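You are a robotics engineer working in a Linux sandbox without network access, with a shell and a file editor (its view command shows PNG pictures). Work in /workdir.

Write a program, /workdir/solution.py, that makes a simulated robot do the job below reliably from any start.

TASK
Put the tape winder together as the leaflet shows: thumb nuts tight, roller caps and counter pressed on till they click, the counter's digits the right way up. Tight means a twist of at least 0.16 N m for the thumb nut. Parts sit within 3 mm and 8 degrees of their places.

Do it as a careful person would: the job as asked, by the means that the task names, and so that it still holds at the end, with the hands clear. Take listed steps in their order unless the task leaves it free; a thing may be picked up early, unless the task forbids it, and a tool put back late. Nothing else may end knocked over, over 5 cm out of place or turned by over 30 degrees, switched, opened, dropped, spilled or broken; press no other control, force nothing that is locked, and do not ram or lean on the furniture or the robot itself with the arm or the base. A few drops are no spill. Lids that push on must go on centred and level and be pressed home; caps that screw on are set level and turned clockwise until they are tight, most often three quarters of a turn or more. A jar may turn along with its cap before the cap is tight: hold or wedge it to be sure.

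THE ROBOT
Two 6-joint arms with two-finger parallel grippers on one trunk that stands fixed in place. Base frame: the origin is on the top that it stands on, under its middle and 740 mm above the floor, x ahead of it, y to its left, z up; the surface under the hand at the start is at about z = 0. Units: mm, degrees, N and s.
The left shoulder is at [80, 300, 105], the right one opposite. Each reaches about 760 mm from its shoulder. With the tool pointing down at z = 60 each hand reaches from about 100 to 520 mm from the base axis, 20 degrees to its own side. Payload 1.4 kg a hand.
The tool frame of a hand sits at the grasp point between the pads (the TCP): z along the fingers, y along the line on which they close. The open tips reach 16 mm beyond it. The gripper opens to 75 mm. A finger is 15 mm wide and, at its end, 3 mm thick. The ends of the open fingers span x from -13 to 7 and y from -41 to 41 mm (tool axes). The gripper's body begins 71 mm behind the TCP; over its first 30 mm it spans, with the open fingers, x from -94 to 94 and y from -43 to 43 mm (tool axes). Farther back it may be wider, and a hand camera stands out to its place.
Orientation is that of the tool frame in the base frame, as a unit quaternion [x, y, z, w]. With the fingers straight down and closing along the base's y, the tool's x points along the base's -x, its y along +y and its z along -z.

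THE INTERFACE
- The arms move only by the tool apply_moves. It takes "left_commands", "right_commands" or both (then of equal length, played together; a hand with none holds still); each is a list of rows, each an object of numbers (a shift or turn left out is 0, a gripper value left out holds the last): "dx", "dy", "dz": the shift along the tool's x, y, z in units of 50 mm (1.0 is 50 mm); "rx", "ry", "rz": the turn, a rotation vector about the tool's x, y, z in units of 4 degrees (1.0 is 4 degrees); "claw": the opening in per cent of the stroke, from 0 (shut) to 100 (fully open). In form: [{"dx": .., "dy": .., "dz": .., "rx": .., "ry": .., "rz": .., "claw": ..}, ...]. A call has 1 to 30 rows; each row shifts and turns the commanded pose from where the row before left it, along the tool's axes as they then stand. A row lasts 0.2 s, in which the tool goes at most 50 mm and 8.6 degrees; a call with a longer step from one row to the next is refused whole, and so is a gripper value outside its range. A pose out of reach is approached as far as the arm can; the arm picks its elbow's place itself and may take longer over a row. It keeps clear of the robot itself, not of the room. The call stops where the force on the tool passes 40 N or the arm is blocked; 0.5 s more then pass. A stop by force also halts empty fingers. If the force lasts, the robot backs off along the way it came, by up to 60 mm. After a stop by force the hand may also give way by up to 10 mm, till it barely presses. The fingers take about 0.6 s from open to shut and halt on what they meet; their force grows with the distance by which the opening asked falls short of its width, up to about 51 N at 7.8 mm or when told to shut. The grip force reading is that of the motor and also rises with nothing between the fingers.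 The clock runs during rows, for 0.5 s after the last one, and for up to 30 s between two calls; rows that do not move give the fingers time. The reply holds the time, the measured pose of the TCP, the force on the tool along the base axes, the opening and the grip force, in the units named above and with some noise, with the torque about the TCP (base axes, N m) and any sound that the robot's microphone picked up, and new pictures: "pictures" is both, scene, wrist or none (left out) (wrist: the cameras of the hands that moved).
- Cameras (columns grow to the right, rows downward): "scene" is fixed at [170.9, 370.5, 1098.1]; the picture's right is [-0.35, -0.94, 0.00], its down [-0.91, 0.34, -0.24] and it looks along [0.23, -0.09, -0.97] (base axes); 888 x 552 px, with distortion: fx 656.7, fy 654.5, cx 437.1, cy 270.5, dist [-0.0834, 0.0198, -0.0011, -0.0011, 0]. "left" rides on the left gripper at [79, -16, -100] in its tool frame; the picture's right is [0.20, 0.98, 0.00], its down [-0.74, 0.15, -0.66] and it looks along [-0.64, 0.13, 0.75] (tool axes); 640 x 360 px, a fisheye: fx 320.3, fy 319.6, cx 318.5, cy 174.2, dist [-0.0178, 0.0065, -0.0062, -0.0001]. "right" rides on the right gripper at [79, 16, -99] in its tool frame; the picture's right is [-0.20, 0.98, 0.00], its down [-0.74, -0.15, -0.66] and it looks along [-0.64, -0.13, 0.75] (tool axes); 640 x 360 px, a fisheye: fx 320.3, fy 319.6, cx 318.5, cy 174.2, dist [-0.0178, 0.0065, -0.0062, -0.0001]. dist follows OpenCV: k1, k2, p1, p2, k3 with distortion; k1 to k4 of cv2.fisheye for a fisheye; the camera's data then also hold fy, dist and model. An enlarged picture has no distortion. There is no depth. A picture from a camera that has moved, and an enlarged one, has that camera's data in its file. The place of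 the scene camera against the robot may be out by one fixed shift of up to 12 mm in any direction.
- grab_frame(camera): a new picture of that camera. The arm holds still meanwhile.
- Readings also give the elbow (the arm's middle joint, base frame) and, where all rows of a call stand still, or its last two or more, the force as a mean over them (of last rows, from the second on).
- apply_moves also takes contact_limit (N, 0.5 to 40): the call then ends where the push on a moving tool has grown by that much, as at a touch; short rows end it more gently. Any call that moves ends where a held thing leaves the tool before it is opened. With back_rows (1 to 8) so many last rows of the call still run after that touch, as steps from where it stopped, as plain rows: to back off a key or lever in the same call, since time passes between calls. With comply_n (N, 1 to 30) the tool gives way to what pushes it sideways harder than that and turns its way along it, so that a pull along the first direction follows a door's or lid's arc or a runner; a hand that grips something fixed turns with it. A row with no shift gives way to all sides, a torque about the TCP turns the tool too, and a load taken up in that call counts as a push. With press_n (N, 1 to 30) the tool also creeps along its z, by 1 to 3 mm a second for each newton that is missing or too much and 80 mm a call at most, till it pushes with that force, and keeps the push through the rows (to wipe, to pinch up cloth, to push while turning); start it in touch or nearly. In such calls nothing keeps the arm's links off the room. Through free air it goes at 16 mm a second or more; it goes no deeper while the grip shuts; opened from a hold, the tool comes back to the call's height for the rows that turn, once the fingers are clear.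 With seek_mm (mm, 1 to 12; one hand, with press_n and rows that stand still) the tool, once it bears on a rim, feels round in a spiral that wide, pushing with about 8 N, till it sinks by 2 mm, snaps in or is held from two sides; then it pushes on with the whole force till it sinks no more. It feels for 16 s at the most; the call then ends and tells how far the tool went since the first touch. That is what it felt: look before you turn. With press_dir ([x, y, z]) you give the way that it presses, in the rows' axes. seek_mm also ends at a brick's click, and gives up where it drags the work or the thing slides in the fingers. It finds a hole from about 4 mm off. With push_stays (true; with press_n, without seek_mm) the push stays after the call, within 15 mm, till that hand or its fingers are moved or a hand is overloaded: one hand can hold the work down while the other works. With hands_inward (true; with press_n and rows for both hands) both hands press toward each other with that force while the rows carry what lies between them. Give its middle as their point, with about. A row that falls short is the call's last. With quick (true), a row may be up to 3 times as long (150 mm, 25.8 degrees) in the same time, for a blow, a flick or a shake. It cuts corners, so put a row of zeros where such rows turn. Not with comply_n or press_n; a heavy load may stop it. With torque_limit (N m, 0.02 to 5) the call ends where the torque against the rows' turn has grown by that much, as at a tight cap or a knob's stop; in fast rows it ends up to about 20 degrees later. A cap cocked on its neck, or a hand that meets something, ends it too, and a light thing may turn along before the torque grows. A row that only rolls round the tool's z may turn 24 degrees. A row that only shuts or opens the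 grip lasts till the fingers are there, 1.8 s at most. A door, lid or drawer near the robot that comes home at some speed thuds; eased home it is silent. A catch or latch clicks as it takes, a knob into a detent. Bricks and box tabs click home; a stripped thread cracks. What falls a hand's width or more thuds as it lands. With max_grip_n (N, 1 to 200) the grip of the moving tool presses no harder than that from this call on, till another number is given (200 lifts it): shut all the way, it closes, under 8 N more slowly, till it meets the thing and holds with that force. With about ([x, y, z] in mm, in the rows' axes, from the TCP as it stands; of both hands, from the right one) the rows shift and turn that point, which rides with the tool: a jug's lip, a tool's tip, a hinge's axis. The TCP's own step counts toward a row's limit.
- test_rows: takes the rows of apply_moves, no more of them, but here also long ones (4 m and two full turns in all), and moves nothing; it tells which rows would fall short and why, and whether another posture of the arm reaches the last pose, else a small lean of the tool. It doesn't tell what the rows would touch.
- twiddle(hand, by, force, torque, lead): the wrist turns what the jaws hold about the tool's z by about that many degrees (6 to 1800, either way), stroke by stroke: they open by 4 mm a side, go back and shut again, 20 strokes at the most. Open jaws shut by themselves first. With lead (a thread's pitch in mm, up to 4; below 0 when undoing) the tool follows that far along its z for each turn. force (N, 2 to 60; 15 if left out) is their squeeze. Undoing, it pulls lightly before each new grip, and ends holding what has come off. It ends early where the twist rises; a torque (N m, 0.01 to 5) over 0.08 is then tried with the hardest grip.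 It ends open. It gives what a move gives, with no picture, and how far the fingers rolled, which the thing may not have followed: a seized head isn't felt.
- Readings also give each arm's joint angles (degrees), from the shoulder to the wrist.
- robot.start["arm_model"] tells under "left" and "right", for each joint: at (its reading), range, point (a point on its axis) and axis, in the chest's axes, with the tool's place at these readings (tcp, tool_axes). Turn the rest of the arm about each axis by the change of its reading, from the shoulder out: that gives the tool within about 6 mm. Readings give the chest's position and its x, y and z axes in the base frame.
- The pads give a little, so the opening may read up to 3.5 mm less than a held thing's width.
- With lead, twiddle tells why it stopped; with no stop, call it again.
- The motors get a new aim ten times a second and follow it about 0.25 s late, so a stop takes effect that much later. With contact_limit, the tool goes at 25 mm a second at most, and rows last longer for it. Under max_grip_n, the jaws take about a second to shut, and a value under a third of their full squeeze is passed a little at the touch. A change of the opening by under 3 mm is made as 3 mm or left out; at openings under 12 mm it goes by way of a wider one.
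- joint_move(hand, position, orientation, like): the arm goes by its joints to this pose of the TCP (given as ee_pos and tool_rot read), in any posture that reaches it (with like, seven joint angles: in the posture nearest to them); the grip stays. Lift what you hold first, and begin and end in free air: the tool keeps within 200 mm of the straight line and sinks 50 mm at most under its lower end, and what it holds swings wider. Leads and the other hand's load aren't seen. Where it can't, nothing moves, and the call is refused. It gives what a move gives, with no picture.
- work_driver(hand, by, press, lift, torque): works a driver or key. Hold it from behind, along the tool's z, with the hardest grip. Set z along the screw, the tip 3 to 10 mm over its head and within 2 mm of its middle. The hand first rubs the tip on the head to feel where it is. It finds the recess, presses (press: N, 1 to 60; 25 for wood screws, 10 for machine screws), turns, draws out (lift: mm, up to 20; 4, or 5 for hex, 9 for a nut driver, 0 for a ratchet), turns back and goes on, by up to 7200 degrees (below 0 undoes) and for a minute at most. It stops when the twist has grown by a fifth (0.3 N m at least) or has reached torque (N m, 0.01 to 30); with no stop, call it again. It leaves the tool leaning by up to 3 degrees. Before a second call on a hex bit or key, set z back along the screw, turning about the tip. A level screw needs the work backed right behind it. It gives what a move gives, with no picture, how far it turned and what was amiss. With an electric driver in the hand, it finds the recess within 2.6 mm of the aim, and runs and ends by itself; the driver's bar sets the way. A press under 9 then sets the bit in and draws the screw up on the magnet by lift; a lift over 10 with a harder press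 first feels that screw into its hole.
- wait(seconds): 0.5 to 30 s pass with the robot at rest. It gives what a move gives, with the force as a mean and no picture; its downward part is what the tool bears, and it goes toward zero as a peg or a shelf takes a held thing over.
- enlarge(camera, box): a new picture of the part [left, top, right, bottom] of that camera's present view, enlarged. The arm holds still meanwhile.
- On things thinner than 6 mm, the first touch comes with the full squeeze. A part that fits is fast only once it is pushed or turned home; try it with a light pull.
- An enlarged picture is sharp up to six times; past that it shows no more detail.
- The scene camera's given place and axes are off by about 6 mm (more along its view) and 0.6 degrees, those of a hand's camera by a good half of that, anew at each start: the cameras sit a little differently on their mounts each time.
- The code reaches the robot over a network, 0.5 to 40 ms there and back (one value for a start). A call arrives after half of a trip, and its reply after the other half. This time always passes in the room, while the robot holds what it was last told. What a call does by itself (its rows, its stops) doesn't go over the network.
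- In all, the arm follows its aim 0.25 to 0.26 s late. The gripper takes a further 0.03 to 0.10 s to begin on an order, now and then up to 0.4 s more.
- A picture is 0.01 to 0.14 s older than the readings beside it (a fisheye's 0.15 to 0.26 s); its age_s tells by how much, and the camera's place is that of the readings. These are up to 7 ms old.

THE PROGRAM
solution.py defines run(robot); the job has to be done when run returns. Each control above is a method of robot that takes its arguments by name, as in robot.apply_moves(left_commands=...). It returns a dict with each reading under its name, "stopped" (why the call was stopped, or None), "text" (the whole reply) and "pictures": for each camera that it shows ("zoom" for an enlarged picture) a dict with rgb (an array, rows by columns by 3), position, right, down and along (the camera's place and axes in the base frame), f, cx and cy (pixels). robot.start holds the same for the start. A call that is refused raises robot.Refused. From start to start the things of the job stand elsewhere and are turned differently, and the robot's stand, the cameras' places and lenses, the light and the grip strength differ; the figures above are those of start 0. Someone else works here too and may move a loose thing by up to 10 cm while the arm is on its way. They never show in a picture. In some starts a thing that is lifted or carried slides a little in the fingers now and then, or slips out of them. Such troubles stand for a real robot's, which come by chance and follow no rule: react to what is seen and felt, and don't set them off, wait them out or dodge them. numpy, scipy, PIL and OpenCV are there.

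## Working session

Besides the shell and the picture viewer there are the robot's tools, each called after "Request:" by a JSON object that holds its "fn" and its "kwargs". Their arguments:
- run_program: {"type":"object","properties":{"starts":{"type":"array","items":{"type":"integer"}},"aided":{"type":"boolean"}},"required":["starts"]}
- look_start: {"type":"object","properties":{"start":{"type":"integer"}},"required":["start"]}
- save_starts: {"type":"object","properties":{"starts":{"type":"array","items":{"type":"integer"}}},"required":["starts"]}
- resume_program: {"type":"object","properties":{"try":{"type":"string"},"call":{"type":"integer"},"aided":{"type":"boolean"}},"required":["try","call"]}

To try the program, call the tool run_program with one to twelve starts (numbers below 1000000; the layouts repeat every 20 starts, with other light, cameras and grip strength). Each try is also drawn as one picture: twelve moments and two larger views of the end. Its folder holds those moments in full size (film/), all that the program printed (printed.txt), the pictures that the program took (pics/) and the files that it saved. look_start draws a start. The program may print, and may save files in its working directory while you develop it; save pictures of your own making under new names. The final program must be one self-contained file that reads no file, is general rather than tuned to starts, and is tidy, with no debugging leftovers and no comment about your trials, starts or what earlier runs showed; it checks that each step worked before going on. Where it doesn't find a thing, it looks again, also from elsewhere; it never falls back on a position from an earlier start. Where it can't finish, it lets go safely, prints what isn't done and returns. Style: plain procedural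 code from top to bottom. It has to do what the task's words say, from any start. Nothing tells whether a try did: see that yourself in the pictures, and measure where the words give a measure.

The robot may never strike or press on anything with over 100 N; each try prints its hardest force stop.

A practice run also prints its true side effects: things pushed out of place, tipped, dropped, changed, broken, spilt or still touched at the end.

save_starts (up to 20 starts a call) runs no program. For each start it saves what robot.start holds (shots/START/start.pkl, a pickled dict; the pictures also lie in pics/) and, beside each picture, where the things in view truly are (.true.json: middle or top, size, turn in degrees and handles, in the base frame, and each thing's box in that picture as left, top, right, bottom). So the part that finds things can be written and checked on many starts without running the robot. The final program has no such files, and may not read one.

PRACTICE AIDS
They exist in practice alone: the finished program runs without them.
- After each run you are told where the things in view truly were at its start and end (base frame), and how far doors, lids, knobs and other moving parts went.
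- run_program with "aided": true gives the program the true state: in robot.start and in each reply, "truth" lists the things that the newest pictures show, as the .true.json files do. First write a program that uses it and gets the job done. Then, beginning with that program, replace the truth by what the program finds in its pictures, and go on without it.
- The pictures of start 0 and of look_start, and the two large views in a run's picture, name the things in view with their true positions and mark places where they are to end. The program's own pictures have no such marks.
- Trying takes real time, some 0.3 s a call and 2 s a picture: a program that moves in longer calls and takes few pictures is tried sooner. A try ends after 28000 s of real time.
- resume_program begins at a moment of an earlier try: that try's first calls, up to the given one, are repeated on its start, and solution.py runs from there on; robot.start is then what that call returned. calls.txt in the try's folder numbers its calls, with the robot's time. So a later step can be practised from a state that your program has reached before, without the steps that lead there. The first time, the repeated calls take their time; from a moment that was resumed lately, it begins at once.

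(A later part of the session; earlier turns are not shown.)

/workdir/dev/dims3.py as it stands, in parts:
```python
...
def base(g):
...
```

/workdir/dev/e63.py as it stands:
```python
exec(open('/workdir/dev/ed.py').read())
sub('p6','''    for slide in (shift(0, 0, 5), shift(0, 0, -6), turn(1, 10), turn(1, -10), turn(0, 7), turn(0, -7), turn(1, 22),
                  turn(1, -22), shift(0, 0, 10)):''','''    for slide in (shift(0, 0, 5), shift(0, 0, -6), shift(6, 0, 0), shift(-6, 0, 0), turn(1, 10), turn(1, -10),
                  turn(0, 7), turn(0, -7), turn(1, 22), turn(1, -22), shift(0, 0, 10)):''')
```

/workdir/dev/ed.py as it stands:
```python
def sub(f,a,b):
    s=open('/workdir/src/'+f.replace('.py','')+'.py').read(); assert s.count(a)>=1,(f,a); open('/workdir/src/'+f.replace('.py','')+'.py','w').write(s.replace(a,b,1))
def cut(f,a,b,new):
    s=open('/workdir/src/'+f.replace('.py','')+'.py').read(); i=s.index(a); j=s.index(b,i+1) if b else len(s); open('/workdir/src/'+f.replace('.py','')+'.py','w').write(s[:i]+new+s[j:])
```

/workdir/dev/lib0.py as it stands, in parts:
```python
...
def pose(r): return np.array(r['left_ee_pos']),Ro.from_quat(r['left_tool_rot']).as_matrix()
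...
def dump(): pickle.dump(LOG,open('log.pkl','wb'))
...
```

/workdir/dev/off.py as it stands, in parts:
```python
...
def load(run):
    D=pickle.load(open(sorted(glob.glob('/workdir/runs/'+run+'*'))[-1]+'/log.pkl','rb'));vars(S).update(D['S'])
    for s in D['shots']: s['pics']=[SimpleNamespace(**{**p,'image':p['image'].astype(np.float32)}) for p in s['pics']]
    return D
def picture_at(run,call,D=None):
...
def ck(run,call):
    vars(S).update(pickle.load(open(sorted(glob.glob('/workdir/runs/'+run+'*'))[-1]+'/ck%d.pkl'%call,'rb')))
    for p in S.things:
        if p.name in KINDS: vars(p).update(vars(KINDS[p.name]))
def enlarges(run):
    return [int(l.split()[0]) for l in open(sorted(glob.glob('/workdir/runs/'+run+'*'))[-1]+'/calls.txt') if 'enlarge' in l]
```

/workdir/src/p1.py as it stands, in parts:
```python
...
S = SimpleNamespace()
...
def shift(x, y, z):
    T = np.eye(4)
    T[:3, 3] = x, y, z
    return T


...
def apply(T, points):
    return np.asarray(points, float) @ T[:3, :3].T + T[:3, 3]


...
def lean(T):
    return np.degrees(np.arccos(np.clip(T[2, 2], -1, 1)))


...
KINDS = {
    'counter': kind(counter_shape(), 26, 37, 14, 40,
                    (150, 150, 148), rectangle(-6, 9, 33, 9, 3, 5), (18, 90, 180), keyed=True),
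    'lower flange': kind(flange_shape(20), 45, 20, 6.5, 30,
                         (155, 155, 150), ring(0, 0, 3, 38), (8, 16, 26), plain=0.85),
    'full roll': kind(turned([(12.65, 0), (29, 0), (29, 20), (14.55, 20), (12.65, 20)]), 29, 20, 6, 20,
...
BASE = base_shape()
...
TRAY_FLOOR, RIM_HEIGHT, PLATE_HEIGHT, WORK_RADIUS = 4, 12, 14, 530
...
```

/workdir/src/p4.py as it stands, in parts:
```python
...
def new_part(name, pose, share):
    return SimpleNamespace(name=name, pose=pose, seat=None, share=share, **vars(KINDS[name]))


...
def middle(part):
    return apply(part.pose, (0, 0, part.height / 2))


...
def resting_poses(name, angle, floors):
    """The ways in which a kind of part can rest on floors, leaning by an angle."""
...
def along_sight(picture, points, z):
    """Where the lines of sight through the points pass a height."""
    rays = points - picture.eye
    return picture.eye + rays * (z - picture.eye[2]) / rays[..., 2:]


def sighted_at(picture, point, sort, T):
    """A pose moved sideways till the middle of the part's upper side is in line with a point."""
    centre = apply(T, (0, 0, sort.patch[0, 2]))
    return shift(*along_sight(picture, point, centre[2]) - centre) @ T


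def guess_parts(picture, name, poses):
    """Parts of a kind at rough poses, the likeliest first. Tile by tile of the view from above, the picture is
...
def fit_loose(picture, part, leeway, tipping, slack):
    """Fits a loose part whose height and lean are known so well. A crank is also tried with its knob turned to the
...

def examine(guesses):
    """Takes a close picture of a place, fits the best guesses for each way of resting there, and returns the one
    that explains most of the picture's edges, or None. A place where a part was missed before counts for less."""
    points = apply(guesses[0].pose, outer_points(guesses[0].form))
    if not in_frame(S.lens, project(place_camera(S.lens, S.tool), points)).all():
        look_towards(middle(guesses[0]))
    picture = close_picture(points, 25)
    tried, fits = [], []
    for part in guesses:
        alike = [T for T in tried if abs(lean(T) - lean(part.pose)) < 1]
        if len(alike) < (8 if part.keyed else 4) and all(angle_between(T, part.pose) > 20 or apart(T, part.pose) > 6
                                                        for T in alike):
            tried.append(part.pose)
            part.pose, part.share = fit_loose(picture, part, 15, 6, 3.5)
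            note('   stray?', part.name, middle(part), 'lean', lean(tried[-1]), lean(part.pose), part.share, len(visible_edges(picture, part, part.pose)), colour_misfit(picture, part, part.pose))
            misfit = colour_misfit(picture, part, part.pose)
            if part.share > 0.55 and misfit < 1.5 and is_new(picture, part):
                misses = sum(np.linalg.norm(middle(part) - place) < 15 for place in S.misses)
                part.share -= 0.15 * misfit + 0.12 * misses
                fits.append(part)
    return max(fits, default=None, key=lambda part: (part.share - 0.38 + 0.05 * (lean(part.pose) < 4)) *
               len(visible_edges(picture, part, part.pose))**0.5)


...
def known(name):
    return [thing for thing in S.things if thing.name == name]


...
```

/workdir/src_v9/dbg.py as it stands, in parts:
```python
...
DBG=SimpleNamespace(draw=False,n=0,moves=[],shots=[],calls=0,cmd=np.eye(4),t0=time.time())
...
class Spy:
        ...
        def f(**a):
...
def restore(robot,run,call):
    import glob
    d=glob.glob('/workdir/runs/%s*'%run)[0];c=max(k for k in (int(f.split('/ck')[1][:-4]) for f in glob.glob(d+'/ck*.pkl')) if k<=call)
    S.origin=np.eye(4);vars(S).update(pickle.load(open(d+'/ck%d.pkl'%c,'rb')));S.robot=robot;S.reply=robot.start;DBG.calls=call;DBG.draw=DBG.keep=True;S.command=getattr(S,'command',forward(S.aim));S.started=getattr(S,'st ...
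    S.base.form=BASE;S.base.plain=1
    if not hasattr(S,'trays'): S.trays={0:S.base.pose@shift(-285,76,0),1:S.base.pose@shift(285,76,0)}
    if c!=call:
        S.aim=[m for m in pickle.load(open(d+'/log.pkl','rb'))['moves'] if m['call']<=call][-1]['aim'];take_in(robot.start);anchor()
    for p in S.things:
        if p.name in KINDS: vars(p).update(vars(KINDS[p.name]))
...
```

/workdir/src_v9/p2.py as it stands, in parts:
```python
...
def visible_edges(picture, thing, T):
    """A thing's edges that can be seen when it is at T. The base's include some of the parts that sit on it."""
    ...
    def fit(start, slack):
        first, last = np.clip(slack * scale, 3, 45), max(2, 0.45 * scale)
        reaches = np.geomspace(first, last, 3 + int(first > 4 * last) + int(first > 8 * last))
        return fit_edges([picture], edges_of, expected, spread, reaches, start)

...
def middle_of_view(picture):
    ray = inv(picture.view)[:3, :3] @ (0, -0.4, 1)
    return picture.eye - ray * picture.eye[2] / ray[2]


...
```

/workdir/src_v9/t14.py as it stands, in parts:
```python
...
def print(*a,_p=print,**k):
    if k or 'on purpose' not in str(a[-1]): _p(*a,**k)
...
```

View /workdir/pics/a.png

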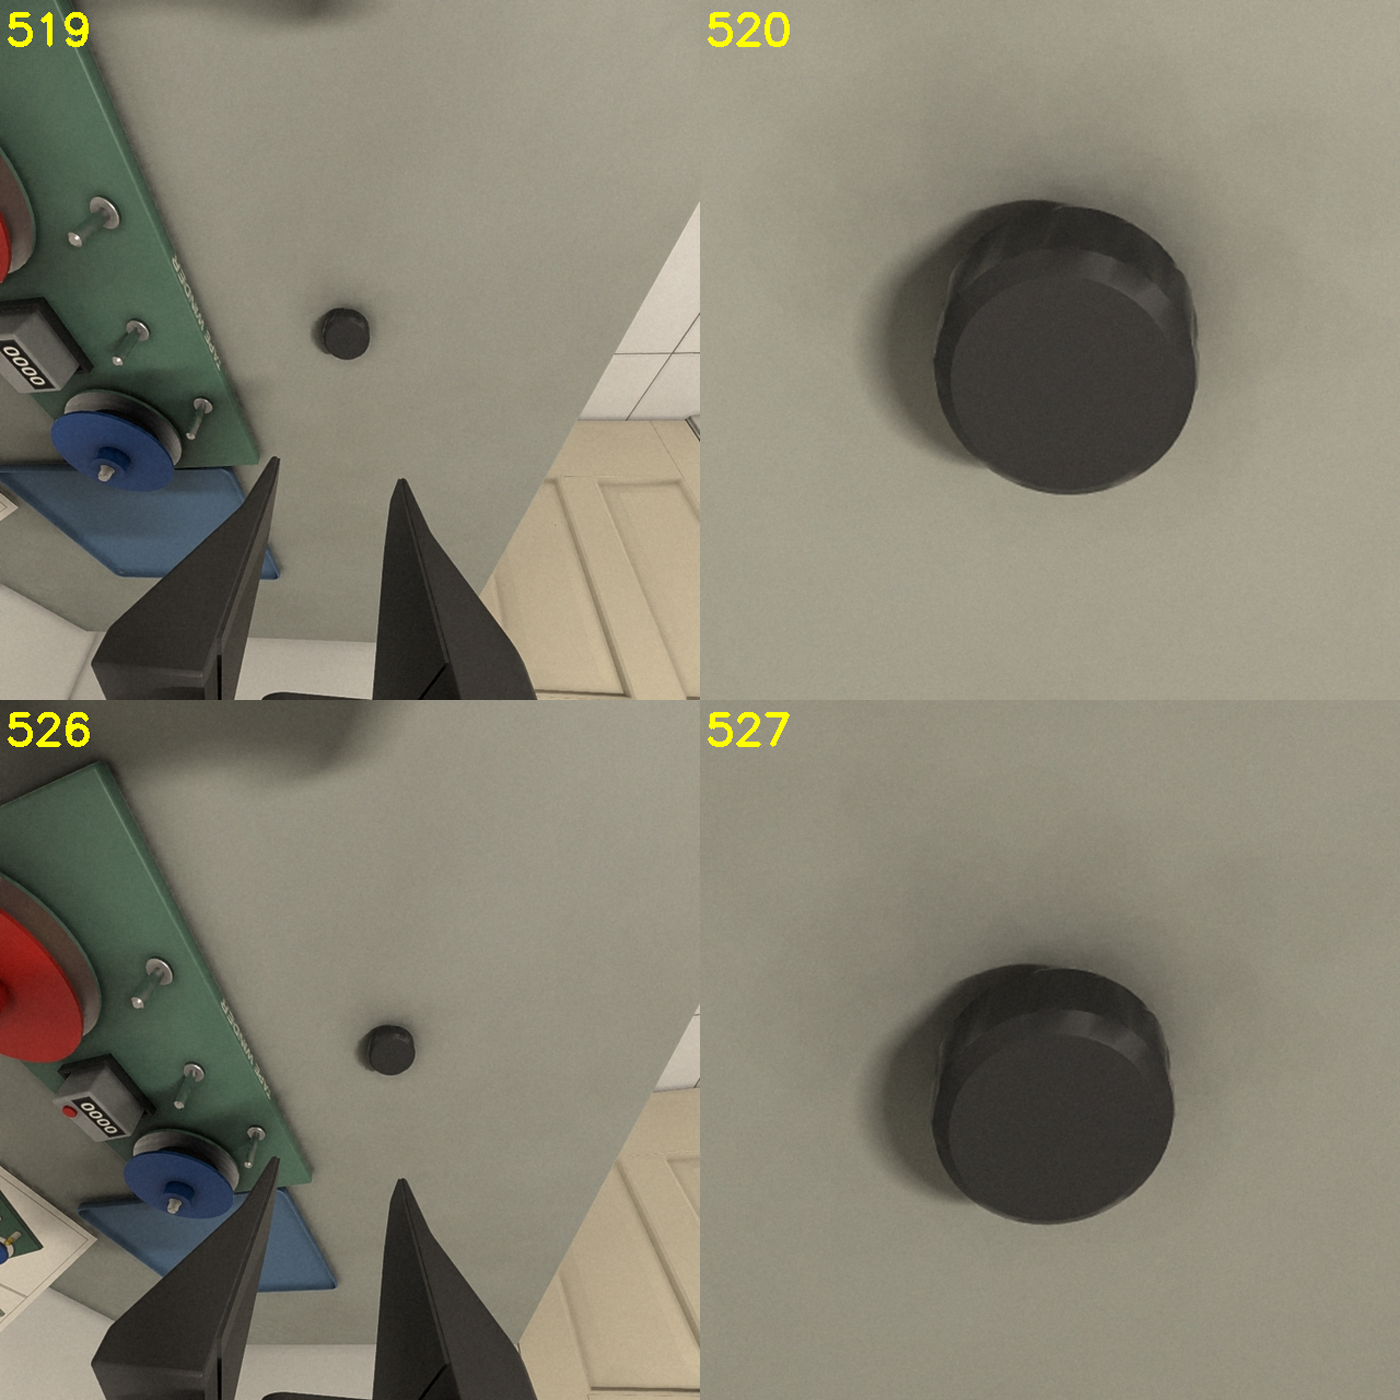

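View /workdir/pics/b.png

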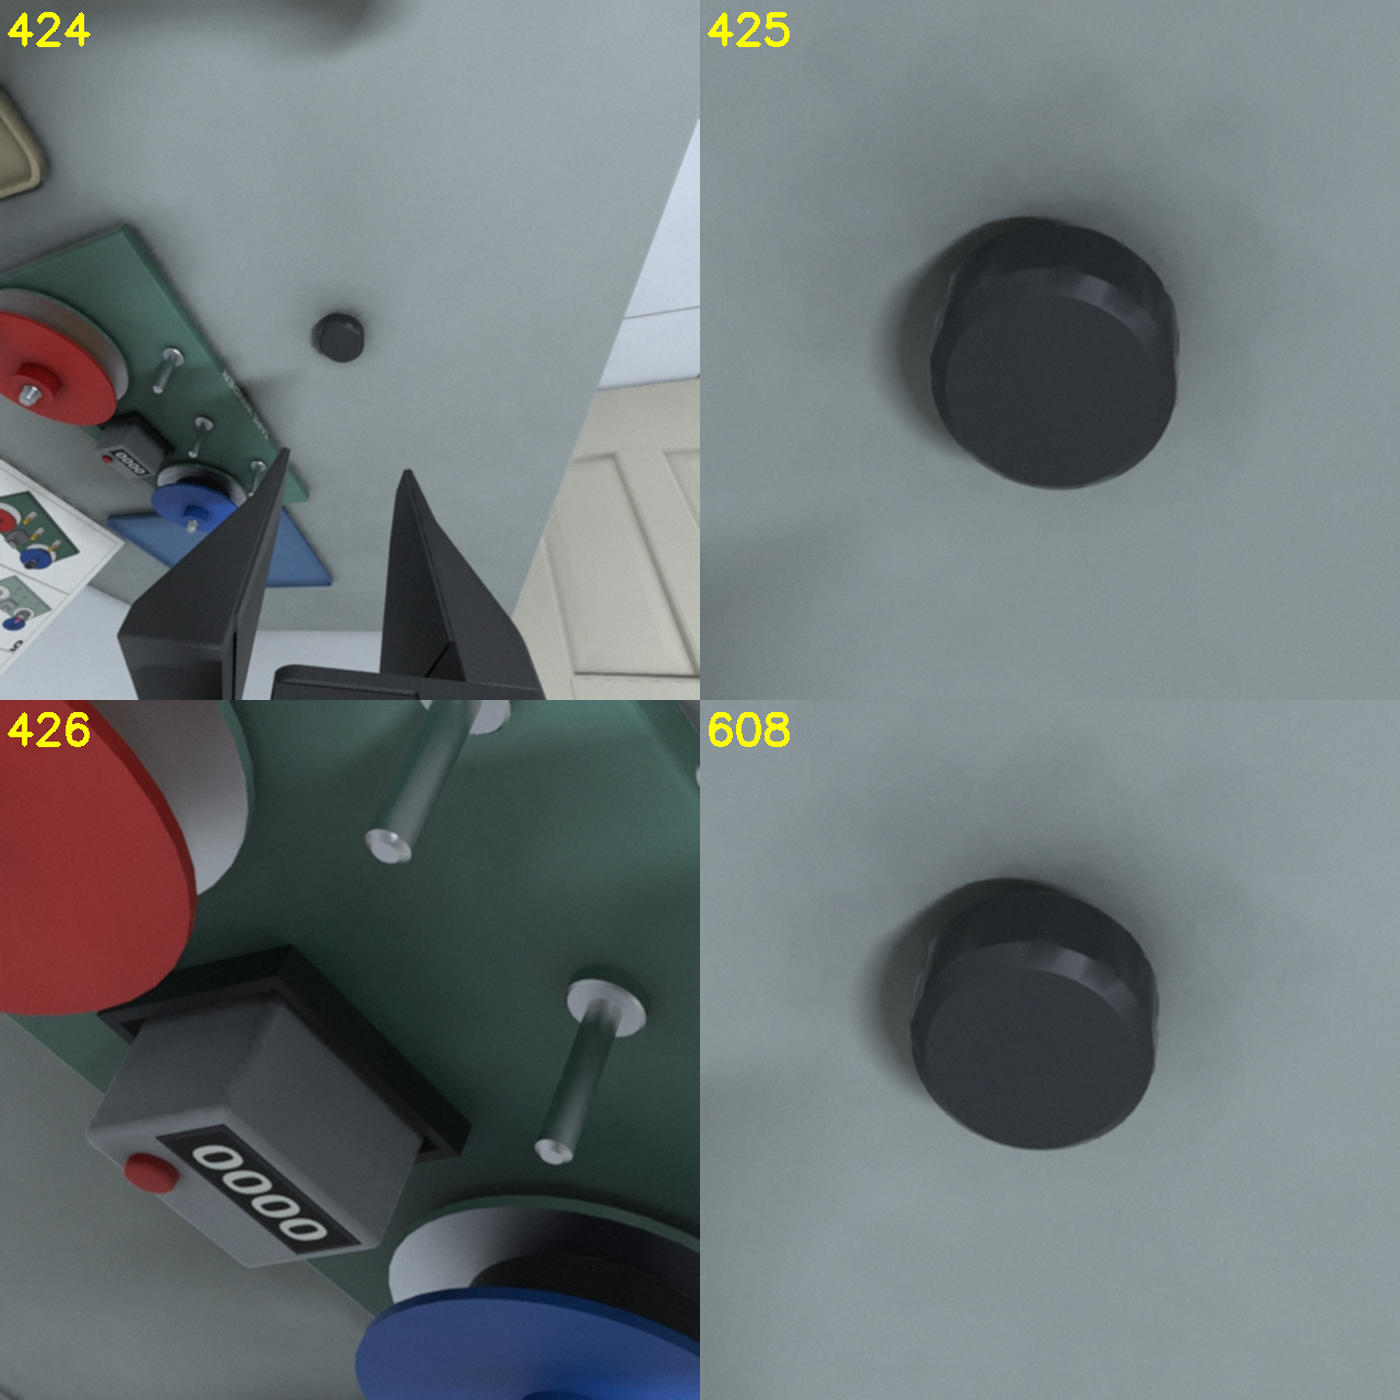

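```bash
cd /workdir; cat dev/lib0.py | head -60; ls -t dev | head -12; cat dev/e64.py dev/e63.py | head -80; cat runs/065_start141/pics/$(ls runs/065_start141/pics | grep zoom.json | head -1); grep -l "stray?" runs/*/log.txt | tr '\n' ' '
```

```text
import pickle,time
np.set_printoptions(precision=2,suppress=True,linewidth=180)
S={};LOG=[]
def say(*a):
    with open('log.txt','a') as f: print(*a,file=f)
def pose(r): return np.array(r['left_ee_pos']),Ro.from_quat(r['left_tool_rot']).as_matrix()
def qq(r): return np.delete(np.array(r['left_joint angles']),2)
def call(robot,rows,**k):
    r=robot.apply_moves(left_commands=rows,**k);S['r']=r
    return r
def rows_to(p0,R0,p,R,step=30,turn=6,n=None):
    rv=Ro.from_matrix(R0.T@R).as_rotvec()
    n=n or max(1,int(np.ceil(max(np.linalg.norm(p-p0)/step,np.degrees(np.linalg.norm(rv))/turn))))
    rows=[]
    for i in range(n):
        Ri=R0@Ro.from_rotvec(rv*i/n).as_matrix()
        d=Ri.T@(p-p0)/n/50;w=np.degrees(rv)/n/4
        rows.append(dict(dx=d[0],dy=d[1],dz=d[2],rx=w[0],ry=w[1],rz=w[2]))
    return [{k:float(v) for k,v in x.items()} for x in rows]
def go(robot,p,R,still=0,step=30,n=None,**k):
    p=np.array(p,float)
    rows=rows_to(S['p'],S['R'],p,R,step=step,n=n)+[{'dx':0}]*still
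    while len(rows)>30: call(robot,rows[:30]);rows=rows[30:]
    r=call(robot,rows,**k);S['p'],S['R']=p,R
    return r
def show(tag,r=None):
    r=r or S['r'];p,R=pose(r)
    say(tag,'t',r['t'],'p',p,'e',p-S['p'],'er',np.degrees(Ro.from_matrix(R@S['R'].T).as_rotvec()),'F',r['left_contact_force'],'T',r['left_wrist_torque'],'g',r['left_finger_gap'],r['left_finger_force'],r['stopped'] or '')
def keep(tag,pic,r=None):
    LOG.append(dict(tag=tag,pic=pic,r={k:v for k,v in (r or S['r']).items() if k!='pictures'}))
def dump(): pickle.dump(LOG,open('log.pkl','wb'))
def zoom(robot,box,tag,cam='left'):
    keep(tag,robot.enlarge(camera=cam,box=[float(b) for b in box])['pictures']['zoom'])
final_060.py
final_057.py
final.py
e64.py
fin.py
e63.py
e62.py
q11.py
e61.py
q10.py
e60.py
q9.py
exec(open('/workdir/dev/ed.py').read())
cut('p1','def rounded_box(','def outline','''def rounded_box(half_x, half_y, height, r, count):
    corners = np.array(list(product((r - half_x, half_x - r), (r - half_y, half_y - r), (r, height - r))))
    ways = np.array([way for way in product((-1, 0, 1), repeat=3) if any(way)])
    ways = ways / np.linalg.norm(ways, axis=1, keepdims=True)
    planes = np.c_[ways, -(corners @ ways.T).max(0) - r]
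    rods = [rod(p, q, r, count) for p, q in product(corners, corners)
            if (q >= p).all() and (q - p > 15).sum() == (q > p).sum() == 1]
    return shape([], rods, [planes])


''')
sub('p1','from functools import lru_cache\n','from functools import lru_cache\nfrom itertools import product\n')
cut('p1','KINDS = {','BASE = base_shape()','''KINDS = {
    'counter': kind(counter_shape(), 26, 37, 14, 40,
                    (150, 150, 148), rectangle(-6, 9, 33, 9, 3, 5), (18, 90, 180), keyed=True),
    'lower flange': kind(flange_shape(20), 45, 20, 6.5, 30,
                         (155, 155, 150), ring(0, 0, 3, 38), (8, 16, 26), plain=0.85),
    'full roll': kind(turned([(12.65, 0), (29, 0), (29, 20), (14.55, 20), (12.65, 20)]), 29, 20, 6, 20,
                      (42, 42, 42), ring(0, 0, 20, 23), (12, 25, 90)),
    'empty core': kind(turned([(12.6, 0), (17, 0), (17, 20), (12.6, 20)]), 17, 20, 5, 10,
                       (165, 115, 70), ring(0, 0, 19, 15), (22, 90)),
    'upper flange': kind(flange_shape(16), 45, 16, 5.5, 30,
                         (35, 70, 150), ring(0, 0, 3, 30), (8, 16, 26)),
    'crank flange': kind(crank_shape(), 45, 16, 5.5, 30,
                         (160, 35, 30), ring(0, 0, 3, 26), (8, 16, 26), keyed=True),
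    'thumb nut': kind(turned([(4, 0), (8.2, 0), (8.2, 6.9), (15, 6.9), (15, 16), (13, 18)]), 15, 18, 6, 35,
                      (48, 48, 48), ring(0, 0, 16, 9), (22, 45, 90, 180), plain=0.9),
    'guide roller': kind(turned([(3.43, 0), (10, 0), (10, 24), (3.43, 24)]), 10, 24, 7, 20,
                         (205, 205, 195), ring(0, 0, 23, 7), (45, 90)),
    'roller cap': kind(turned([(3, 0.63), (7.8, 0.63), (8, 1.5), (8, 12), (6, 14)], skip=2), 8, 14, 3, 35,
                       (205, 170, 35), ring(0, 0, 13, 4), (45, 90, 180)),
}
''')
sub('p1','what share of its edges its shine leaves plain to see','what share of its edges its shine or blackness leaves plain to see')
sub('p2','''    """How far points stay above the trays' rims or, well away from the trays, above the table and what lies flat on it."""''','''    """How far points stay above the trays' rims or, well away from the trays, above the table."""''')
sub('p2','''    def fit(start, slack):
''','''    def edges_of(picture, T):
        return visible_edges(picture, thing, T)

    def fit(start, slack):
''')
sub('p2','fit_edges([picture], lambda picture, T: visible_edges(picture, thing, T), expected','fit_edges([picture], edges_of, expected')
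cut('p2','    middle = np.clip((pixels.min(0)','def past_fingers','''    centre = np.clip((pixels.min(0) + pixels.max(0)) / 2, (60, 30), (580, 330))
    half = np.clip(np.abs(pixels - centre).max(0) + margin, 45, 190)
    return box_picture(*np.maximum(centre - half, 0), *np.minimum(centre + half, (640, 360)))


''')
sub('p2','''    doubled = np.dstack([(gy * gy - gx * gx).sum(2), (-2 * gx * gy).sum(2)])
    return doubled / (''','''    return doubled(gy, -gx).sum(2) / (''')
sub('p2','def view_from_above(picture, middle, half, z, step):','def view_from_above(picture, centre, half, z, step):')
sub('p2','plane round a middle:','plane round a centre:')
sub('p2','middle[0] + ticks[None], middle[1] + ticks[:, None]','centre[0] + ticks[None], centre[1] + ticks[:, None]')
sub('p3',"""    x = spread * least_squares(lambda x: np.r_[misfit(x * spread), x], np.zeros(24), loss='soft_l1', f_scale=2, max_nfev=25).x
""","""    fit = least_squares(lambda x: np.r_[misfit(x * spread), x], np.zeros(24), loss='soft_l1', f_scale=2, max_nfev=25)
    x = spread * fit.x
""")
sub('p4','''                part.share -= 0.15 * misfit + 0.12 * sum(np.linalg.norm(middle(part) - place) < 15 for place in S.misses)
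''','''                misses = sum(np.linalg.norm(middle(part) - place) < 15 for place in S.misses)
                part.share -= 0.15 * misfit + 0.12 * misses
''')
sub('p4','''    guesses = sorted((part for angle in (0, *sort.leans)
                      for part in guess_parts(picture, name, resting_poses(name, angle, floors))), key=lambda part: -part.share)
''','''    guesses = [part for angle in (0, *sort.leans)
               for part in guess_parts(picture, name, resting_poses(name, angle, floors))]
    guesses.sort(key=lambda part: -part.share)
''')
sub('p7','''            options += [(max(radius(spot), 550) + 0.15 * np.linalg.norm(spot - foot) + awkward, tilt, roll, start, spot - foot)
                        for spot in spots]
''','''            options += [(max(radius(foot + way), 550) + 0.15 * np.linalg.norm(way) + awkward, tilt, roll, start, way)
                        for way in spots - foot]
''')
sub('p8','''    return min([part for part in known(name) if part.seat is None], default=None, key=lambda part: radius(part.pose[:3, 3]))
''','''    loose = [part for part in known(name) if part.seat is None]
    return min(loose, default=None, key=lambda part: radius(part.pose[:3, 3]))
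''')
sub('p8','''"""Works off the list of jobs. Before a part is covered by the next one, it is checked and, if need be, put on anew."""''','''"""Works off the list of jobs. Before a part is covered, it is checked and, if need be, put on anew."""''')
sub('p1','''Poses are 4x4 matrices in the robot's base frame; lengths are in mm, angles in degrees.
''','''The arm first learns its own errors from views of the winder's base, and looks for the parts. It then takes them
{"position": [194.4, 343.6, 266.5], "right": [-0.5875, 0.8063, -0.0692], "down": [0.3555, 0.334, 0.873], "along": [0.727, 0.4882, -0.4829], "f": 711.3, "cx": 315.7, "cy": 304.4, "age_s": 0.156}runs/034_start12/log.txt runs/034_start15/log.txt runs/035_start12/log.txt runs/035_start15/log.txt runs/035_start9/log.txt runs/038_start1/log.txt runs/038_start3/log.txt runs/038_start5/log.txt runs/038_start7/log.txt runs/039_start22/log.txt runs/039_start39/log.txt runs/043_start40/log.txt runs/043_start43/log.txt runs/043_start44/log.txt runs/043_start46/log.txt runs/043_start48/log.txt runs/043_start49/log.txt runs/049_start56/log.txt runs/049_start60/log.txt runs/051_start60/log.txt runs/051_start72/log.txt runs/051_start73/log.txt runs/051_start75/log.txt runs/052_start72/log.txt runs/052_start73/log.txt runs/052_start75/log.txt runs/053_start61/log.txt runs/053_start62/log.txt runs/053_start64/log.txt runs/054_start62/log.txt runs/055_start81/log.txt runs/055_start83/log.txt runs/055_start89/log.txt runs/055_start92/log.txt runs/056_start84/log.txt runs/056_start97/log.txt runs/059_start116/log.txt runs/062_start139/log.txt runs/063_start139/log.txt runs/064_start140/log.txt runs/064_start141/log.txt runs/064_start148/log.txt runs/064_start150/log.txt runs/065_start140/log.txt runs/065_start141/log.txt 
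```

```bash
cd /workdir; cat dev/q11.py; echo ----; cat dev/q12.py; echo ---; cat dev/off.py; nproc; free -g | head -2
```

```text
exec(open('/workdir/dev/off.py').read())
DBG.draw=False
for run,c,calls,name in (('051_start73',903,(906,918,924),'guide roller'),('051_start75',432,(439,),'full roll')):
  D=load(run);ck(run,c);S.misses=[]
  for call in calls:
    p=picture_at(run,call,D);t=time.time()
    sort=KINDS[name];floors = (3, 22, 45) if sort.reach > 27 else (7, 40)
    g=sorted((part for angle in (0,*sort.leans) for part in guess_parts(p,name,resting_poses(name,angle,floors))),key=lambda p:-p.share)
    seen=[];print(call,time.time()-t)
    for x in g:
        s=along_sight(p,middle(x),10)
        if all(np.linalg.norm(s-o)>sort.reach for o in seen):
            seen.append(s);print('  ',middle(x).round(),round(lean(x.pose)),round(x.share,2),project(p,middle(x)).round(),[(round(lean(y.pose)),round(y.share,2)) for y in g if lean(y.pose)<1 and np.linalg.norm(along_sight(p,middle(y),10)-s)<sort.reach][:2])
        if len(seen)>4: break
----
exec(open('/workdir/dev/off.py').read())
import re
np.set_printoptions(precision=2)
D=load('048_start48');M=D['moves'];L=open('/workdir/runs/048_start48/log.txt').read()
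for c,r in re.findall(r'\[(\d+)\] RESULT relax (\d)',L):
    i=max(k for k,m in enumerate(M) if m['call']<int(c));a,b=M[i-1],M[i]
    print(c,r,'dq',(b['q']-a['q'])[:5],'lead before',(a['aim']-a['q'])[:4],'after',(b['aim']-b['q'])[:4])
print('rest drift of q3 in shoulder-only or wrist-only settle moves')
for s in (40,43,44,46,47,48,49,50):
    D=load('043_start%d'%s);M=D['moves'];L=open('/workdir/runs/043_start%d/log.txt'%s).read()
    d=[]
    for c in re.findall(r'\[(\d+)\]    settle',L):
        i=max(k for k,m in enumerate(M) if m['call']<=int(c));a,b=M[i-1],M[i]
        d.append(((b['q']-a['q'])[2],(b['aim']-b['q'])[2],a['q'][2]))
    d=np.array(d);print(s,'dq3 mean %.2f sd %.2f'%(d[:,0].mean(),d[:,0].std()),'lead pct',np.percentile(d[:,1],[5,25,50,75,95]))
---
import glob,os,sys,pickle,time,json
sys.path.insert(0,'/workdir/dev');from sheet import sheet
src=''.join(open(f).read() for f in sorted(glob.glob('/workdir/src/p?.py')))+'\nif "run" not in globals():\n    def run(r): pass\n'+open('/workdir/src/dbg.py').read()
exec(src)
def note(*w): print(*[round(float(x),2) if isinstance(x,(float,np.floating)) else x for x in w])
os.makedirs('/workdir/runs/off',exist_ok=True);os.chdir('/workdir/runs/off')
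S.origin=np.eye(4)
def load(run):
    D=pickle.load(open(sorted(glob.glob('/workdir/runs/'+run+'*'))[-1]+'/log.pkl','rb'));vars(S).update(D['S'])
    for s in D['shots']: s['pics']=[SimpleNamespace(**{**p,'image':p['image'].astype(np.float32)}) for p in s['pics']]
    return D
def picture_at(run,call,D=None):
    d=sorted(glob.glob('/workdir/runs/'+run+'*'))[-1]
    calls=[int(l.split()[0]) for l in open(d+'/calls.txt') if 'enlarge' in l]
    fs=sorted(glob.glob(d+'/pics/*zoom.png'),key=lambda f:int(os.path.basename(f).split('_')[0]))
    calls=calls[len(calls)-len(fs):]
    f=fs[calls.index(call)];j=json.load(open(f[:-3]+'json'));j['rgb']=cv2.imread(f)[...,::-1]
    m=[m for m in (D or pickle.load(open(d+'/log.pkl','rb')))['moves'] if m['call']<=call][-1]
    S.q,S.gap=m['q'],m['gap'];S.tool=true_pose(S.q)
    return as_picture(j)
def ck(run,call):
    vars(S).update(pickle.load(open(sorted(glob.glob('/workdir/runs/'+run+'*'))[-1]+'/ck%d.pkl'%call,'rb')))
    for p in S.things:
        if p.name in KINDS: vars(p).update(vars(KINDS[p.name]))
def enlarges(run):
    return [int(l.split()[0]) for l in open(sorted(glob.glob('/workdir/runs/'+run+'*'))[-1]+'/calls.txt') if 'enlarge' in l]
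2
               total        used        free      shared  buff/cache   available
Mem:               3           0           3           0           0           3
```

```bash
cd /workdir; cat > dev/bench.py <<'E'
# collects examine cases: guesses + close picture + state
exec(open('/workdir/dev/off.py').read())
import re,copy
DBG.draw=False
cases=[]
runs=[os.path.basename(os.path.dirname(f)) for f in sorted(glob.glob('/workdir/runs/0[56]*/log.txt')) if 'stray?' in open(f).read()]
runs=[r for r in runs if not r.startswith(('064','062','052','054'))]
for run in runs:
    d='/workdir/runs/'+run
    cks=sorted(int(f.split('/ck')[1][:-4]) for f in glob.glob(d+'/ck*.pkl'))
    try: D=pickle.load(open(d+'/log.pkl','rb'))
    except Exception as e: print(run,e);continue
    L=open(d+'/log.txt').read().split('\n');E_=enlarges(run)
    ex={}
    for l in L:
        m=re.match(r'\[(\d+)\]\s+stray\? ([a-z ]+) \[(.*?)\] lean (\S+) (\S+) (\S+)',l)
        if m: ex.setdefault(int(m[1]),[]).append((m[2],np.array(m[3].split(),float),float(m[5]),float(m[6])))
    ends=[int(l[1:l.index(']')]) for l in L if re.match(r'\[\d+\] (search|TROUBLE|=====)',l)]
    n=0;cache={}
    for c,rows in ex.items():
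        best=max(r[3] for r in rows)
        if best<0.45 or n>=14: continue
        name=rows[0][0]
        prev=max([e for e in ends if e<c],default=0)
        first=min(k for k in ex if k>prev)
        wides=[e for e in E_ if e<c and e not in ex]
        w=wides[-1]
        k=[x for x in cks if x<=c]
        if not k: continue
        try:
            ck(run,k[-1]);S.misses=[];S.held=None;S.base.form=BASE;S.base.plain=1
            S.things=[t for t in S.things if t.name!=name or t.seat is not None]
            if (w,name) not in cache:
                p=picture_at(run,w,D);sort=KINDS[name]
                floors = (3, 22, 45) if sort.reach > 27 else (7,) if name == 'counter' else (7, 40)
                g=sorted((part for angle in (0,*sort.leans) for part in guess_parts(p,name,resting_poses(name,angle,floors))),key=lambda p:-p.share)
                cache={(w,name):(p,g)}
            p,g=cache[w,name]
            pc=picture_at(run,c,D)
        except Exception as e: print(run,c,repr(e));continue
        if not g: continue
        spots=along_sight(p,np.array([middle(x) for x in g]),10)
        aim=along_sight(pc,np.median([r[1] for r in rows],axis=0)[None],10)[0]
        near=np.linalg.norm(spots-aim,axis=1)<sort.reach
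        if not near.any(): continue
        near=np.linalg.norm(spots-spots[near.argmax()],axis=1)<sort.reach
        pc.image=pc.image.round().astype(np.uint8)
        cases.append(dict(run=run,call=c,name=name,pic=pc,poses=[x.pose for x,k_ in zip(g,near) if k_],S={k:v for k,v in vars(S).items() if k not in('robot','reply','lens')},old=max(rows,key=lambda r:r[3])))
        n+=1
    print(run,n,flush=True)
pickle.dump(cases,open('/workdir/dev/cases.pkl','wb'))
E
timeout 570 python3 dev/bench.py; ls -la dev/cases.pkl
```

```text
051_start60 7
051_start72 10
051_start73 14ls: cannot access 'dev/cases.pkl': No such file or directory
```

```bash
cd /workdir; python3 - <<'E'
s=open('dev/bench.py').read()
s=s.replace("cases=[]\n","""cases=[]
i=src.index('def guess_parts');j=src.index('def fit_loose')
exec(src[i:j].replace("    for tile in middle_of_view(picture) + [(x, y, level) for x in range(-240, 241, 120) for y in range(-240, 241, 120)]:","    for tile in [along_sight(picture,AIM[None],level)[0]]:"))
""",1)
s=s.replace("if (w,name) not in cache:","AIM=np.median([r[1] for r in rows],axis=0)\n            if 1:")
s=s.replace("n>=14","n>=8")
s=s.replace("    print(run,n,flush=True)\n","    print(run,n,flush=True);pickle.dump(cases,open('/workdir/dev/cases.pkl','wb'))\n")
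open('dev/bench.py','w').write(s)
E
time OMP_NUM_THREADS=1 timeout 570 python3 dev/bench.py; ls -la dev/cases.pkl
```

```text
051_start60 7
051_start72 8
051_start73 8
051_start75 7
053_start61 8
053_start62 8
053_start64 8
055_start81 1
055_start83 1
055_start89 1
055_start92 1
056_start84 1
056_start97 1
059_start116 1
063_start139 3
065_start140 8
065_start141 8
-rw-r--r-- 1 agent agent 100374171 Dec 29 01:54 dev/cases.pkl
real	1m31.524s
user	1m28.843s
sys	0m1.228s
```

```bash
cd /workdir; cat > dev/ev.py <<'E'
exec(open('/workdir/dev/off.py').read())
DBG.draw=False
def note(*w): pass
cases=pickle.load(open('/workdir/dev/cases.pkl','rb'))
tag=sys.argv[1];half=int(sys.argv[2])
out={}
for i,c in enumerate(cases):
    if i%2!=half: continue
    vars(S).update(c['S']);pc=c['pic'];pc.image=pc.image.astype(np.float32);S.lens=pc
    close_picture=lambda *a:pc
    look_towards=lambda *a:pc
    pc.tool=pc.tool;S.tool=pc.tool
    t=time.time()
    r=examine([new_part(c['name'],T,0) for T in c['poses']])
    out[i]=None if r is None else (r.pose,r.share,middle(r),lean(r.pose),visible_edges(pc,r,r.pose))
    out[i,'t']=time.time()-t
    pc.image=None
pickle.dump(out,open('/workdir/dev/ev_%s_%d.pkl'%(tag,half),'wb'))
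E
cat > dev/evs.py <<'E'
import pickle,sys,numpy as np
np.set_printoptions(precision=0,suppress=True)
cases=pickle.load(open('/workdir/dev/cases.pkl','rb'))
O=[{**pickle.load(open('/workdir/dev/ev_%s_0.pkl'%t,'rb')),**pickle.load(open('/workdir/dev/ev_%s_1.pkl'%t,'rb'))} for t in sys.argv[1:]]
for i,c in enumerate(cases):
    if all(o[i] is None for o in O): continue
    print(i,c['run'][:3]+c['run'][9:],c['call'],c['name'][:10],*['| %-16s %3.0f %.2f'%(o[i][2],o[i][3],o[i][1]) if o[i] else '| %-25s'%'-' for o in O])
print([round(np.mean([o[i,'t'] for i in range(len(cases))]),1) for o in O])
E
export OMP_NUM_THREADS=1; time (python3 dev/ev.py a 0 & python3 dev/ev.py a 1; wait); python3 dev/evs.py a
```

```text
0 05160 218 empty core | [583. 462.  14.]   0 0.91
2 05160 294 lower flan | [275. 382.  11.]   1 0.82
3 05160 443 full roll | [277. 380.   7.]   0 0.85
4 05160 561 empty core | [604. 368.  12.]   0 0.92
5 05160 669 crank flan | [296. 365.   7.]   0 0.85
6 05160 860 guide roll | [283. 383.  12.]   0 0.95
7 05172 145 lower flan | [725. 433.   9.]   0 0.75
8 05172 238 lower flan | [274. 394.  10.]   1 0.73
9 05172 402 full roll | [444. 234.  47.]  87 0.38
12 05172 454 full roll | [659. 477.  43.]  28 0.51
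13 05172 469 full roll | [542. 489.  35.]  87 0.46
14 05172 471 full roll | [585. 506.  54.]  93 0.52
15 05173 65 counter | [604. 475.  20.]   0 0.76
16 05173 321 lower flan | [252. 420.  10.]   0 0.76
17 05173 468 full roll | [250. 419.   8.]   1 0.85
18 05173 560 empty core | [559. 404.  18.]  19 0.90
21 05173 684 crank flan | [274. 404.   8.]   0 0.83
22 05173 710 crank flan | [253. 419.   8.]   1 0.79
23 05175 286 lower flan | [277. 382.  10.]   0 0.81
24 05175 460 full roll | [400. 111.  32.]  99 0.61
28 05175 684 full roll | [396. 112.  53.]  99 0.59
30 05361 77 counter | [521. 425.  20.]   0 0.77
31 05361 128 lower flan | [611. 361.   8.]   0 0.63
32 05361 129 lower flan | [659. 494.  50.]  30 0.47
33 05361 135 lower flan | [611. 360.   9.]   0 0.65
34 05361 137 lower flan | [665. 481.  51.]  28 0.50
35 05361 142 lower flan | [611. 361.   9.]   0 0.72
36 05361 212 lower flan | [599. 417.   8.]   0 0.81
37 05361 257 empty core | [563. 479.  10.]   0 0.90
38 05362 79 counter | [576. 442.  21.]   0 0.78
39 05362 95 counter | [576. 439.  19.]   1 0.78
40 05362 163 lower flan | [632. 416.  12.]   0 0.71
41 05362 246 lower flan | [610. 422.  16.]   6 0.82
42 05362 292 empty core | [633. 477.  12.]   0 0.91
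43 05362 394 full roll | [575. 455.  11.]   1 0.82
44 05362 440 upper flan | [374.  64.  14.]   0 0.78
45 05362 481 crank flan | [284. -33.  16.]   1 0.78
46 05364 75 counter | [547. 395.  20.]   0 0.77
47 05364 117 lower flan | [636. 325.  14.]   6 0.87
48 05364 190 lower flan | [612. 373.  11.]   0 0.84
49 05364 233 empty core | [608. 446.  12.]   0 0.91
50 05364 319 full roll | [585. 458.  10.]   1 0.81
51 05364 367 upper flan | [338.  11.  11.]   0 0.84
52 05364 416 crank flan | [274. -62.  12.]   0 0.81
53 05364 459 thumb nut | [153.  18.  13.]   1 0.73
54 05581 278 upper flan | [265. 427.   6.]   0 0.79
55 05583 65 counter | [621. 422.  21.]   0 0.81
56 05589 334 crank flan | [316.  10.  12.]   0 0.82
57 05592 311 upper flan | [341.  41.  13.]   1 0.81
58 05684 158 lower flan | [740. 411.  10.]   0 0.82
59 05697 712 guide roll | [259. 110.  18.]   1 0.93
60 059116 232 empty core | [610. 439.  12.]   0 0.91
61 063139 493 thumb nut | [256. 356.   8.]   1 0.69
62 063139 497 upper flan | [434. 350.  46.]  37 0.70
63 063139 525 upper flan | [328. 460.   8.]   1 0.77
64 065140 231 empty core | [315. 425.   9.]   0 0.90
65 065140 373 crank flan | [279. 382.   6.]   0 0.77
67 065140 426 thumb nut | [388. 295.  67.]  41 0.51
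72 065141 236 full roll | [256. 418.   7.]   0 0.84
73 065141 291 upper flan | [258. 421.   6.]   0 0.81
77 065141 527 thumb nut | [257. 418.  12.] 180 0.51
[np.float64(2.7)]
real	1m49.388s
user	3m23.447s
sys	0m9.561s
```

```bash
cd /workdir; cat dev/ed.py; python3 - <<'E'
import glob
def R(a,b):
    r=[f for f in glob.glob('src/p?.py') if a in open(f).read()]; assert len(r)==1,(a,r); s=open(r[0]).read(); assert s.count(a)==1; open(r[0],'w').write(s.replace(a,b))
R('''def examine(guesses):
''','''def fit_stray(picture, part):
    """Fits a part whose height and lean are hardly known. One that may be standing is also tried level, at the heights
    of the table and of the base's plate."""
    fits = [fit_loose(picture, part, 15, 6, 3.5)]
    top = apply(part.pose, (0, 0, part.patch[0, 2]))
    for floor in (TRAY_FLOOR / 2, PLATE_HEIGHT) if lean(part.pose) < 1 else ():
        part.pose = sighted_at(picture, top, part, shift(0, 0, floor - part.pose[2, 3]) @ part.pose)
        fits.append(fit_loose(picture, part, 2.5, 0.2, 3.5))
    return max(fits, key=lambda fit: fit[1])


def examine(guesses):
''')
R("part.pose, part.share = fit_loose(picture, part, 15, 6, 3.5)","part.pose, part.share = fit_stray(picture, part)")
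E
export OMP_NUM_THREADS=1; time (python3 dev/ev.py b 0 & python3 dev/ev.py b 1; wait); python3 dev/evs.py a b
```

```text
def sub(f,a,b):
    s=open('/workdir/src/'+f.replace('.py','')+'.py').read(); assert s.count(a)>=1,(f,a); open('/workdir/src/'+f.replace('.py','')+'.py','w').write(s.replace(a,b,1))
def cut(f,a,b,new):
    s=open('/workdir/src/'+f.replace('.py','')+'.py').read(); i=s.index(a); j=s.index(b,i+1) if b else len(s); open('/workdir/src/'+f.replace('.py','')+'.py','w').write(s[:i]+new+s[j:])
0 05160 218 empty core | [583. 462.  14.]   0 0.91 | [583. 462.  14.]   0 0.92
2 05160 294 lower flan | [275. 382.  11.]   1 0.82 | [275. 382.  11.]   1 0.82
3 05160 443 full roll | [277. 380.   7.]   0 0.85 | [277. 380.   7.]   0 0.85
4 05160 561 empty core | [604. 368.  12.]   0 0.92 | [604. 368.  12.]   0 0.92
5 05160 669 crank flan | [296. 365.   7.]   0 0.85 | [296. 365.   7.]   0 0.85
6 05160 860 guide roll | [283. 383.  12.]   0 0.95 | [283. 383.  12.]   0 0.95
7 05172 145 lower flan | [725. 433.   9.]   0 0.75 | [725. 433.   9.]   0 0.75
8 05172 238 lower flan | [274. 394.  10.]   1 0.73 | [274. 394.  10.]   1 0.73
9 05172 402 full roll | [444. 234.  47.]  87 0.38 | [444. 234.  47.]  87 0.38
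12 05172 454 full roll | [659. 477.  43.]  28 0.51 | [659. 477.  43.]  28 0.51
13 05172 469 full roll | [542. 489.  35.]  87 0.46 | [542. 489.  35.]  87 0.46
14 05172 471 full roll | [585. 506.  54.]  93 0.52 | [585. 506.  54.]  93 0.52
15 05173 65 counter | [604. 475.  20.]   0 0.76 | [604. 475.  20.]   0 0.76
16 05173 321 lower flan | [252. 420.  10.]   0 0.76 | [252. 420.  10.]   0 0.77
17 05173 468 full roll | [250. 419.   8.]   1 0.85 | [250. 419.   8.]   1 0.85
18 05173 560 empty core | [559. 404.  18.]  19 0.90 | [559. 404.  18.]  19 0.90
21 05173 684 crank flan | [274. 404.   8.]   0 0.83 | [274. 404.   8.]   0 0.83
22 05173 710 crank flan | [253. 419.   8.]   1 0.79 | [253. 419.   8.]   1 0.79
23 05175 286 lower flan | [277. 382.  10.]   0 0.81 | [277. 382.  10.]   0 0.82
24 05175 460 full roll | [400. 111.  32.]  99 0.61 | [400. 111.  32.]  99 0.61
28 05175 684 full roll | [396. 112.  53.]  99 0.59 | [396. 112.  53.]  99 0.59
30 05361 77 counter | [521. 425.  20.]   0 0.77 | [521. 425.  20.]   0 0.78
31 05361 128 lower flan | [611. 361.   8.]   0 0.63 | [611. 361.   8.]   0 0.63
32 05361 129 lower flan | [659. 494.  50.]  30 0.47 | [659. 494.  50.]  30 0.47
33 05361 135 lower flan | [611. 360.   9.]   0 0.65 | [611. 360.   9.]   0 0.65
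34 05361 137 lower flan | [665. 481.  51.]  28 0.50 | [665. 481.  51.]  28 0.50
35 05361 142 lower flan | [611. 361.   9.]   0 0.72 | [611. 361.   9.]   0 0.72
36 05361 212 lower flan | [599. 417.   8.]   0 0.81 | [599. 417.   8.]   0 0.81
37 05361 257 empty core | [563. 479.  10.]   0 0.90 | [563. 479.  10.]   0 0.91
38 05362 79 counter | [576. 442.  21.]   0 0.78 | [576. 442.  21.]   0 0.78
39 05362 95 counter | [576. 439.  19.]   1 0.78 | [576. 439.  19.]   1 0.78
40 05362 163 lower flan | [632. 416.  12.]   0 0.71 | [632. 416.  12.]   0 0.71
41 05362 246 lower flan | [610. 422.  16.]   6 0.82 | [610. 422.  16.]   6 0.82
42 05362 292 empty core | [633. 477.  12.]   0 0.91 | [633. 477.  12.]   0 0.91
43 05362 394 full roll | [575. 455.  11.]   1 0.82 | [575. 455.  11.]   1 0.82
44 05362 440 upper flan | [374.  64.  14.]   0 0.78 | [374.  64.  14.]   0 0.79
45 05362 481 crank flan | [284. -33.  16.]   1 0.78 | [284. -33.  16.]   1 0.78
46 05364 75 counter | [547. 395.  20.]   0 0.77 | [546. 394.  21.]   0 0.78
47 05364 117 lower flan | [636. 325.  14.]   6 0.87 | [636. 325.  14.]   6 0.87
48 05364 190 lower flan | [612. 373.  11.]   0 0.84 | [612. 373.  11.]   0 0.84
49 05364 233 empty core | [608. 446.  12.]   0 0.91 | [608. 446.  12.]   0 0.91
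50 05364 319 full roll | [585. 458.  10.]   1 0.81 | [585. 458.  10.]   1 0.81
51 05364 367 upper flan | [338.  11.  11.]   0 0.84 | [338.  11.  12.]   0 0.84
52 05364 416 crank flan | [274. -62.  12.]   0 0.81 | [274. -62.  12.]   0 0.81
53 05364 459 thumb nut | [153.  18.  13.]   1 0.73 | [153.  18.  13.]   1 0.73
54 05581 278 upper flan | [265. 427.   6.]   0 0.79 | [265. 427.   6.]   0 0.79
55 05583 65 counter | [621. 422.  21.]   0 0.81 | [621. 422.  21.]   0 0.81
56 05589 334 crank flan | [316.  10.  12.]   0 0.82 | [316.  10.  12.]   0 0.82
57 05592 311 upper flan | [341.  41.  13.]   1 0.81 | [341.  41.  13.]   1 0.81
58 05684 158 lower flan | [740. 411.  10.]   0 0.82 | [740. 411.  10.]   0 0.82
59 05697 712 guide roll | [259. 110.  18.]   1 0.93 | [259. 110.  17.]   0 0.93
60 059116 232 empty core | [610. 439.  12.]   0 0.91 | [610. 439.  12.]   0 0.91
61 063139 493 thumb nut | [256. 356.   8.]   1 0.69 | [256. 356.   8.]   1 0.69
62 063139 497 upper flan | [434. 350.  46.]  37 0.70 | [434. 350.  46.]  37 0.70
63 063139 525 upper flan | [328. 460.   8.]   1 0.77 | [328. 460.   8.]   1 0.77
64 065140 231 empty core | [315. 425.   9.]   0 0.90 | [315. 425.   9.]   0 0.90
65 065140 373 crank flan | [279. 382.   6.]   0 0.77 | [279. 382.   6.]   0 0.77
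66 065140 425 thumb nut | -                         | [280. 382.   7.]   0 0.66
67 065140 426 thumb nut | [388. 295.  67.]  41 0.51 | [388. 295.  67.]  41 0.51
72 065141 236 full roll | [256. 418.   7.]   0 0.84 | [256. 418.   7.]   0 0.84
73 065141 291 upper flan | [258. 421.   6.]   0 0.81 | [258. 421.   6.]   0 0.81
74 065141 520 thumb nut | -                         | [257. 418.   6.]   0 0.75
77 065141 527 thumb nut | [257. 418.  12.] 180 0.51 | [257. 418.   8.]   0 0.80
[np.float64(2.7), np.float64(3.5)]
real	2m21.158s
user	4m23.191s
sys	0m11.988s
```

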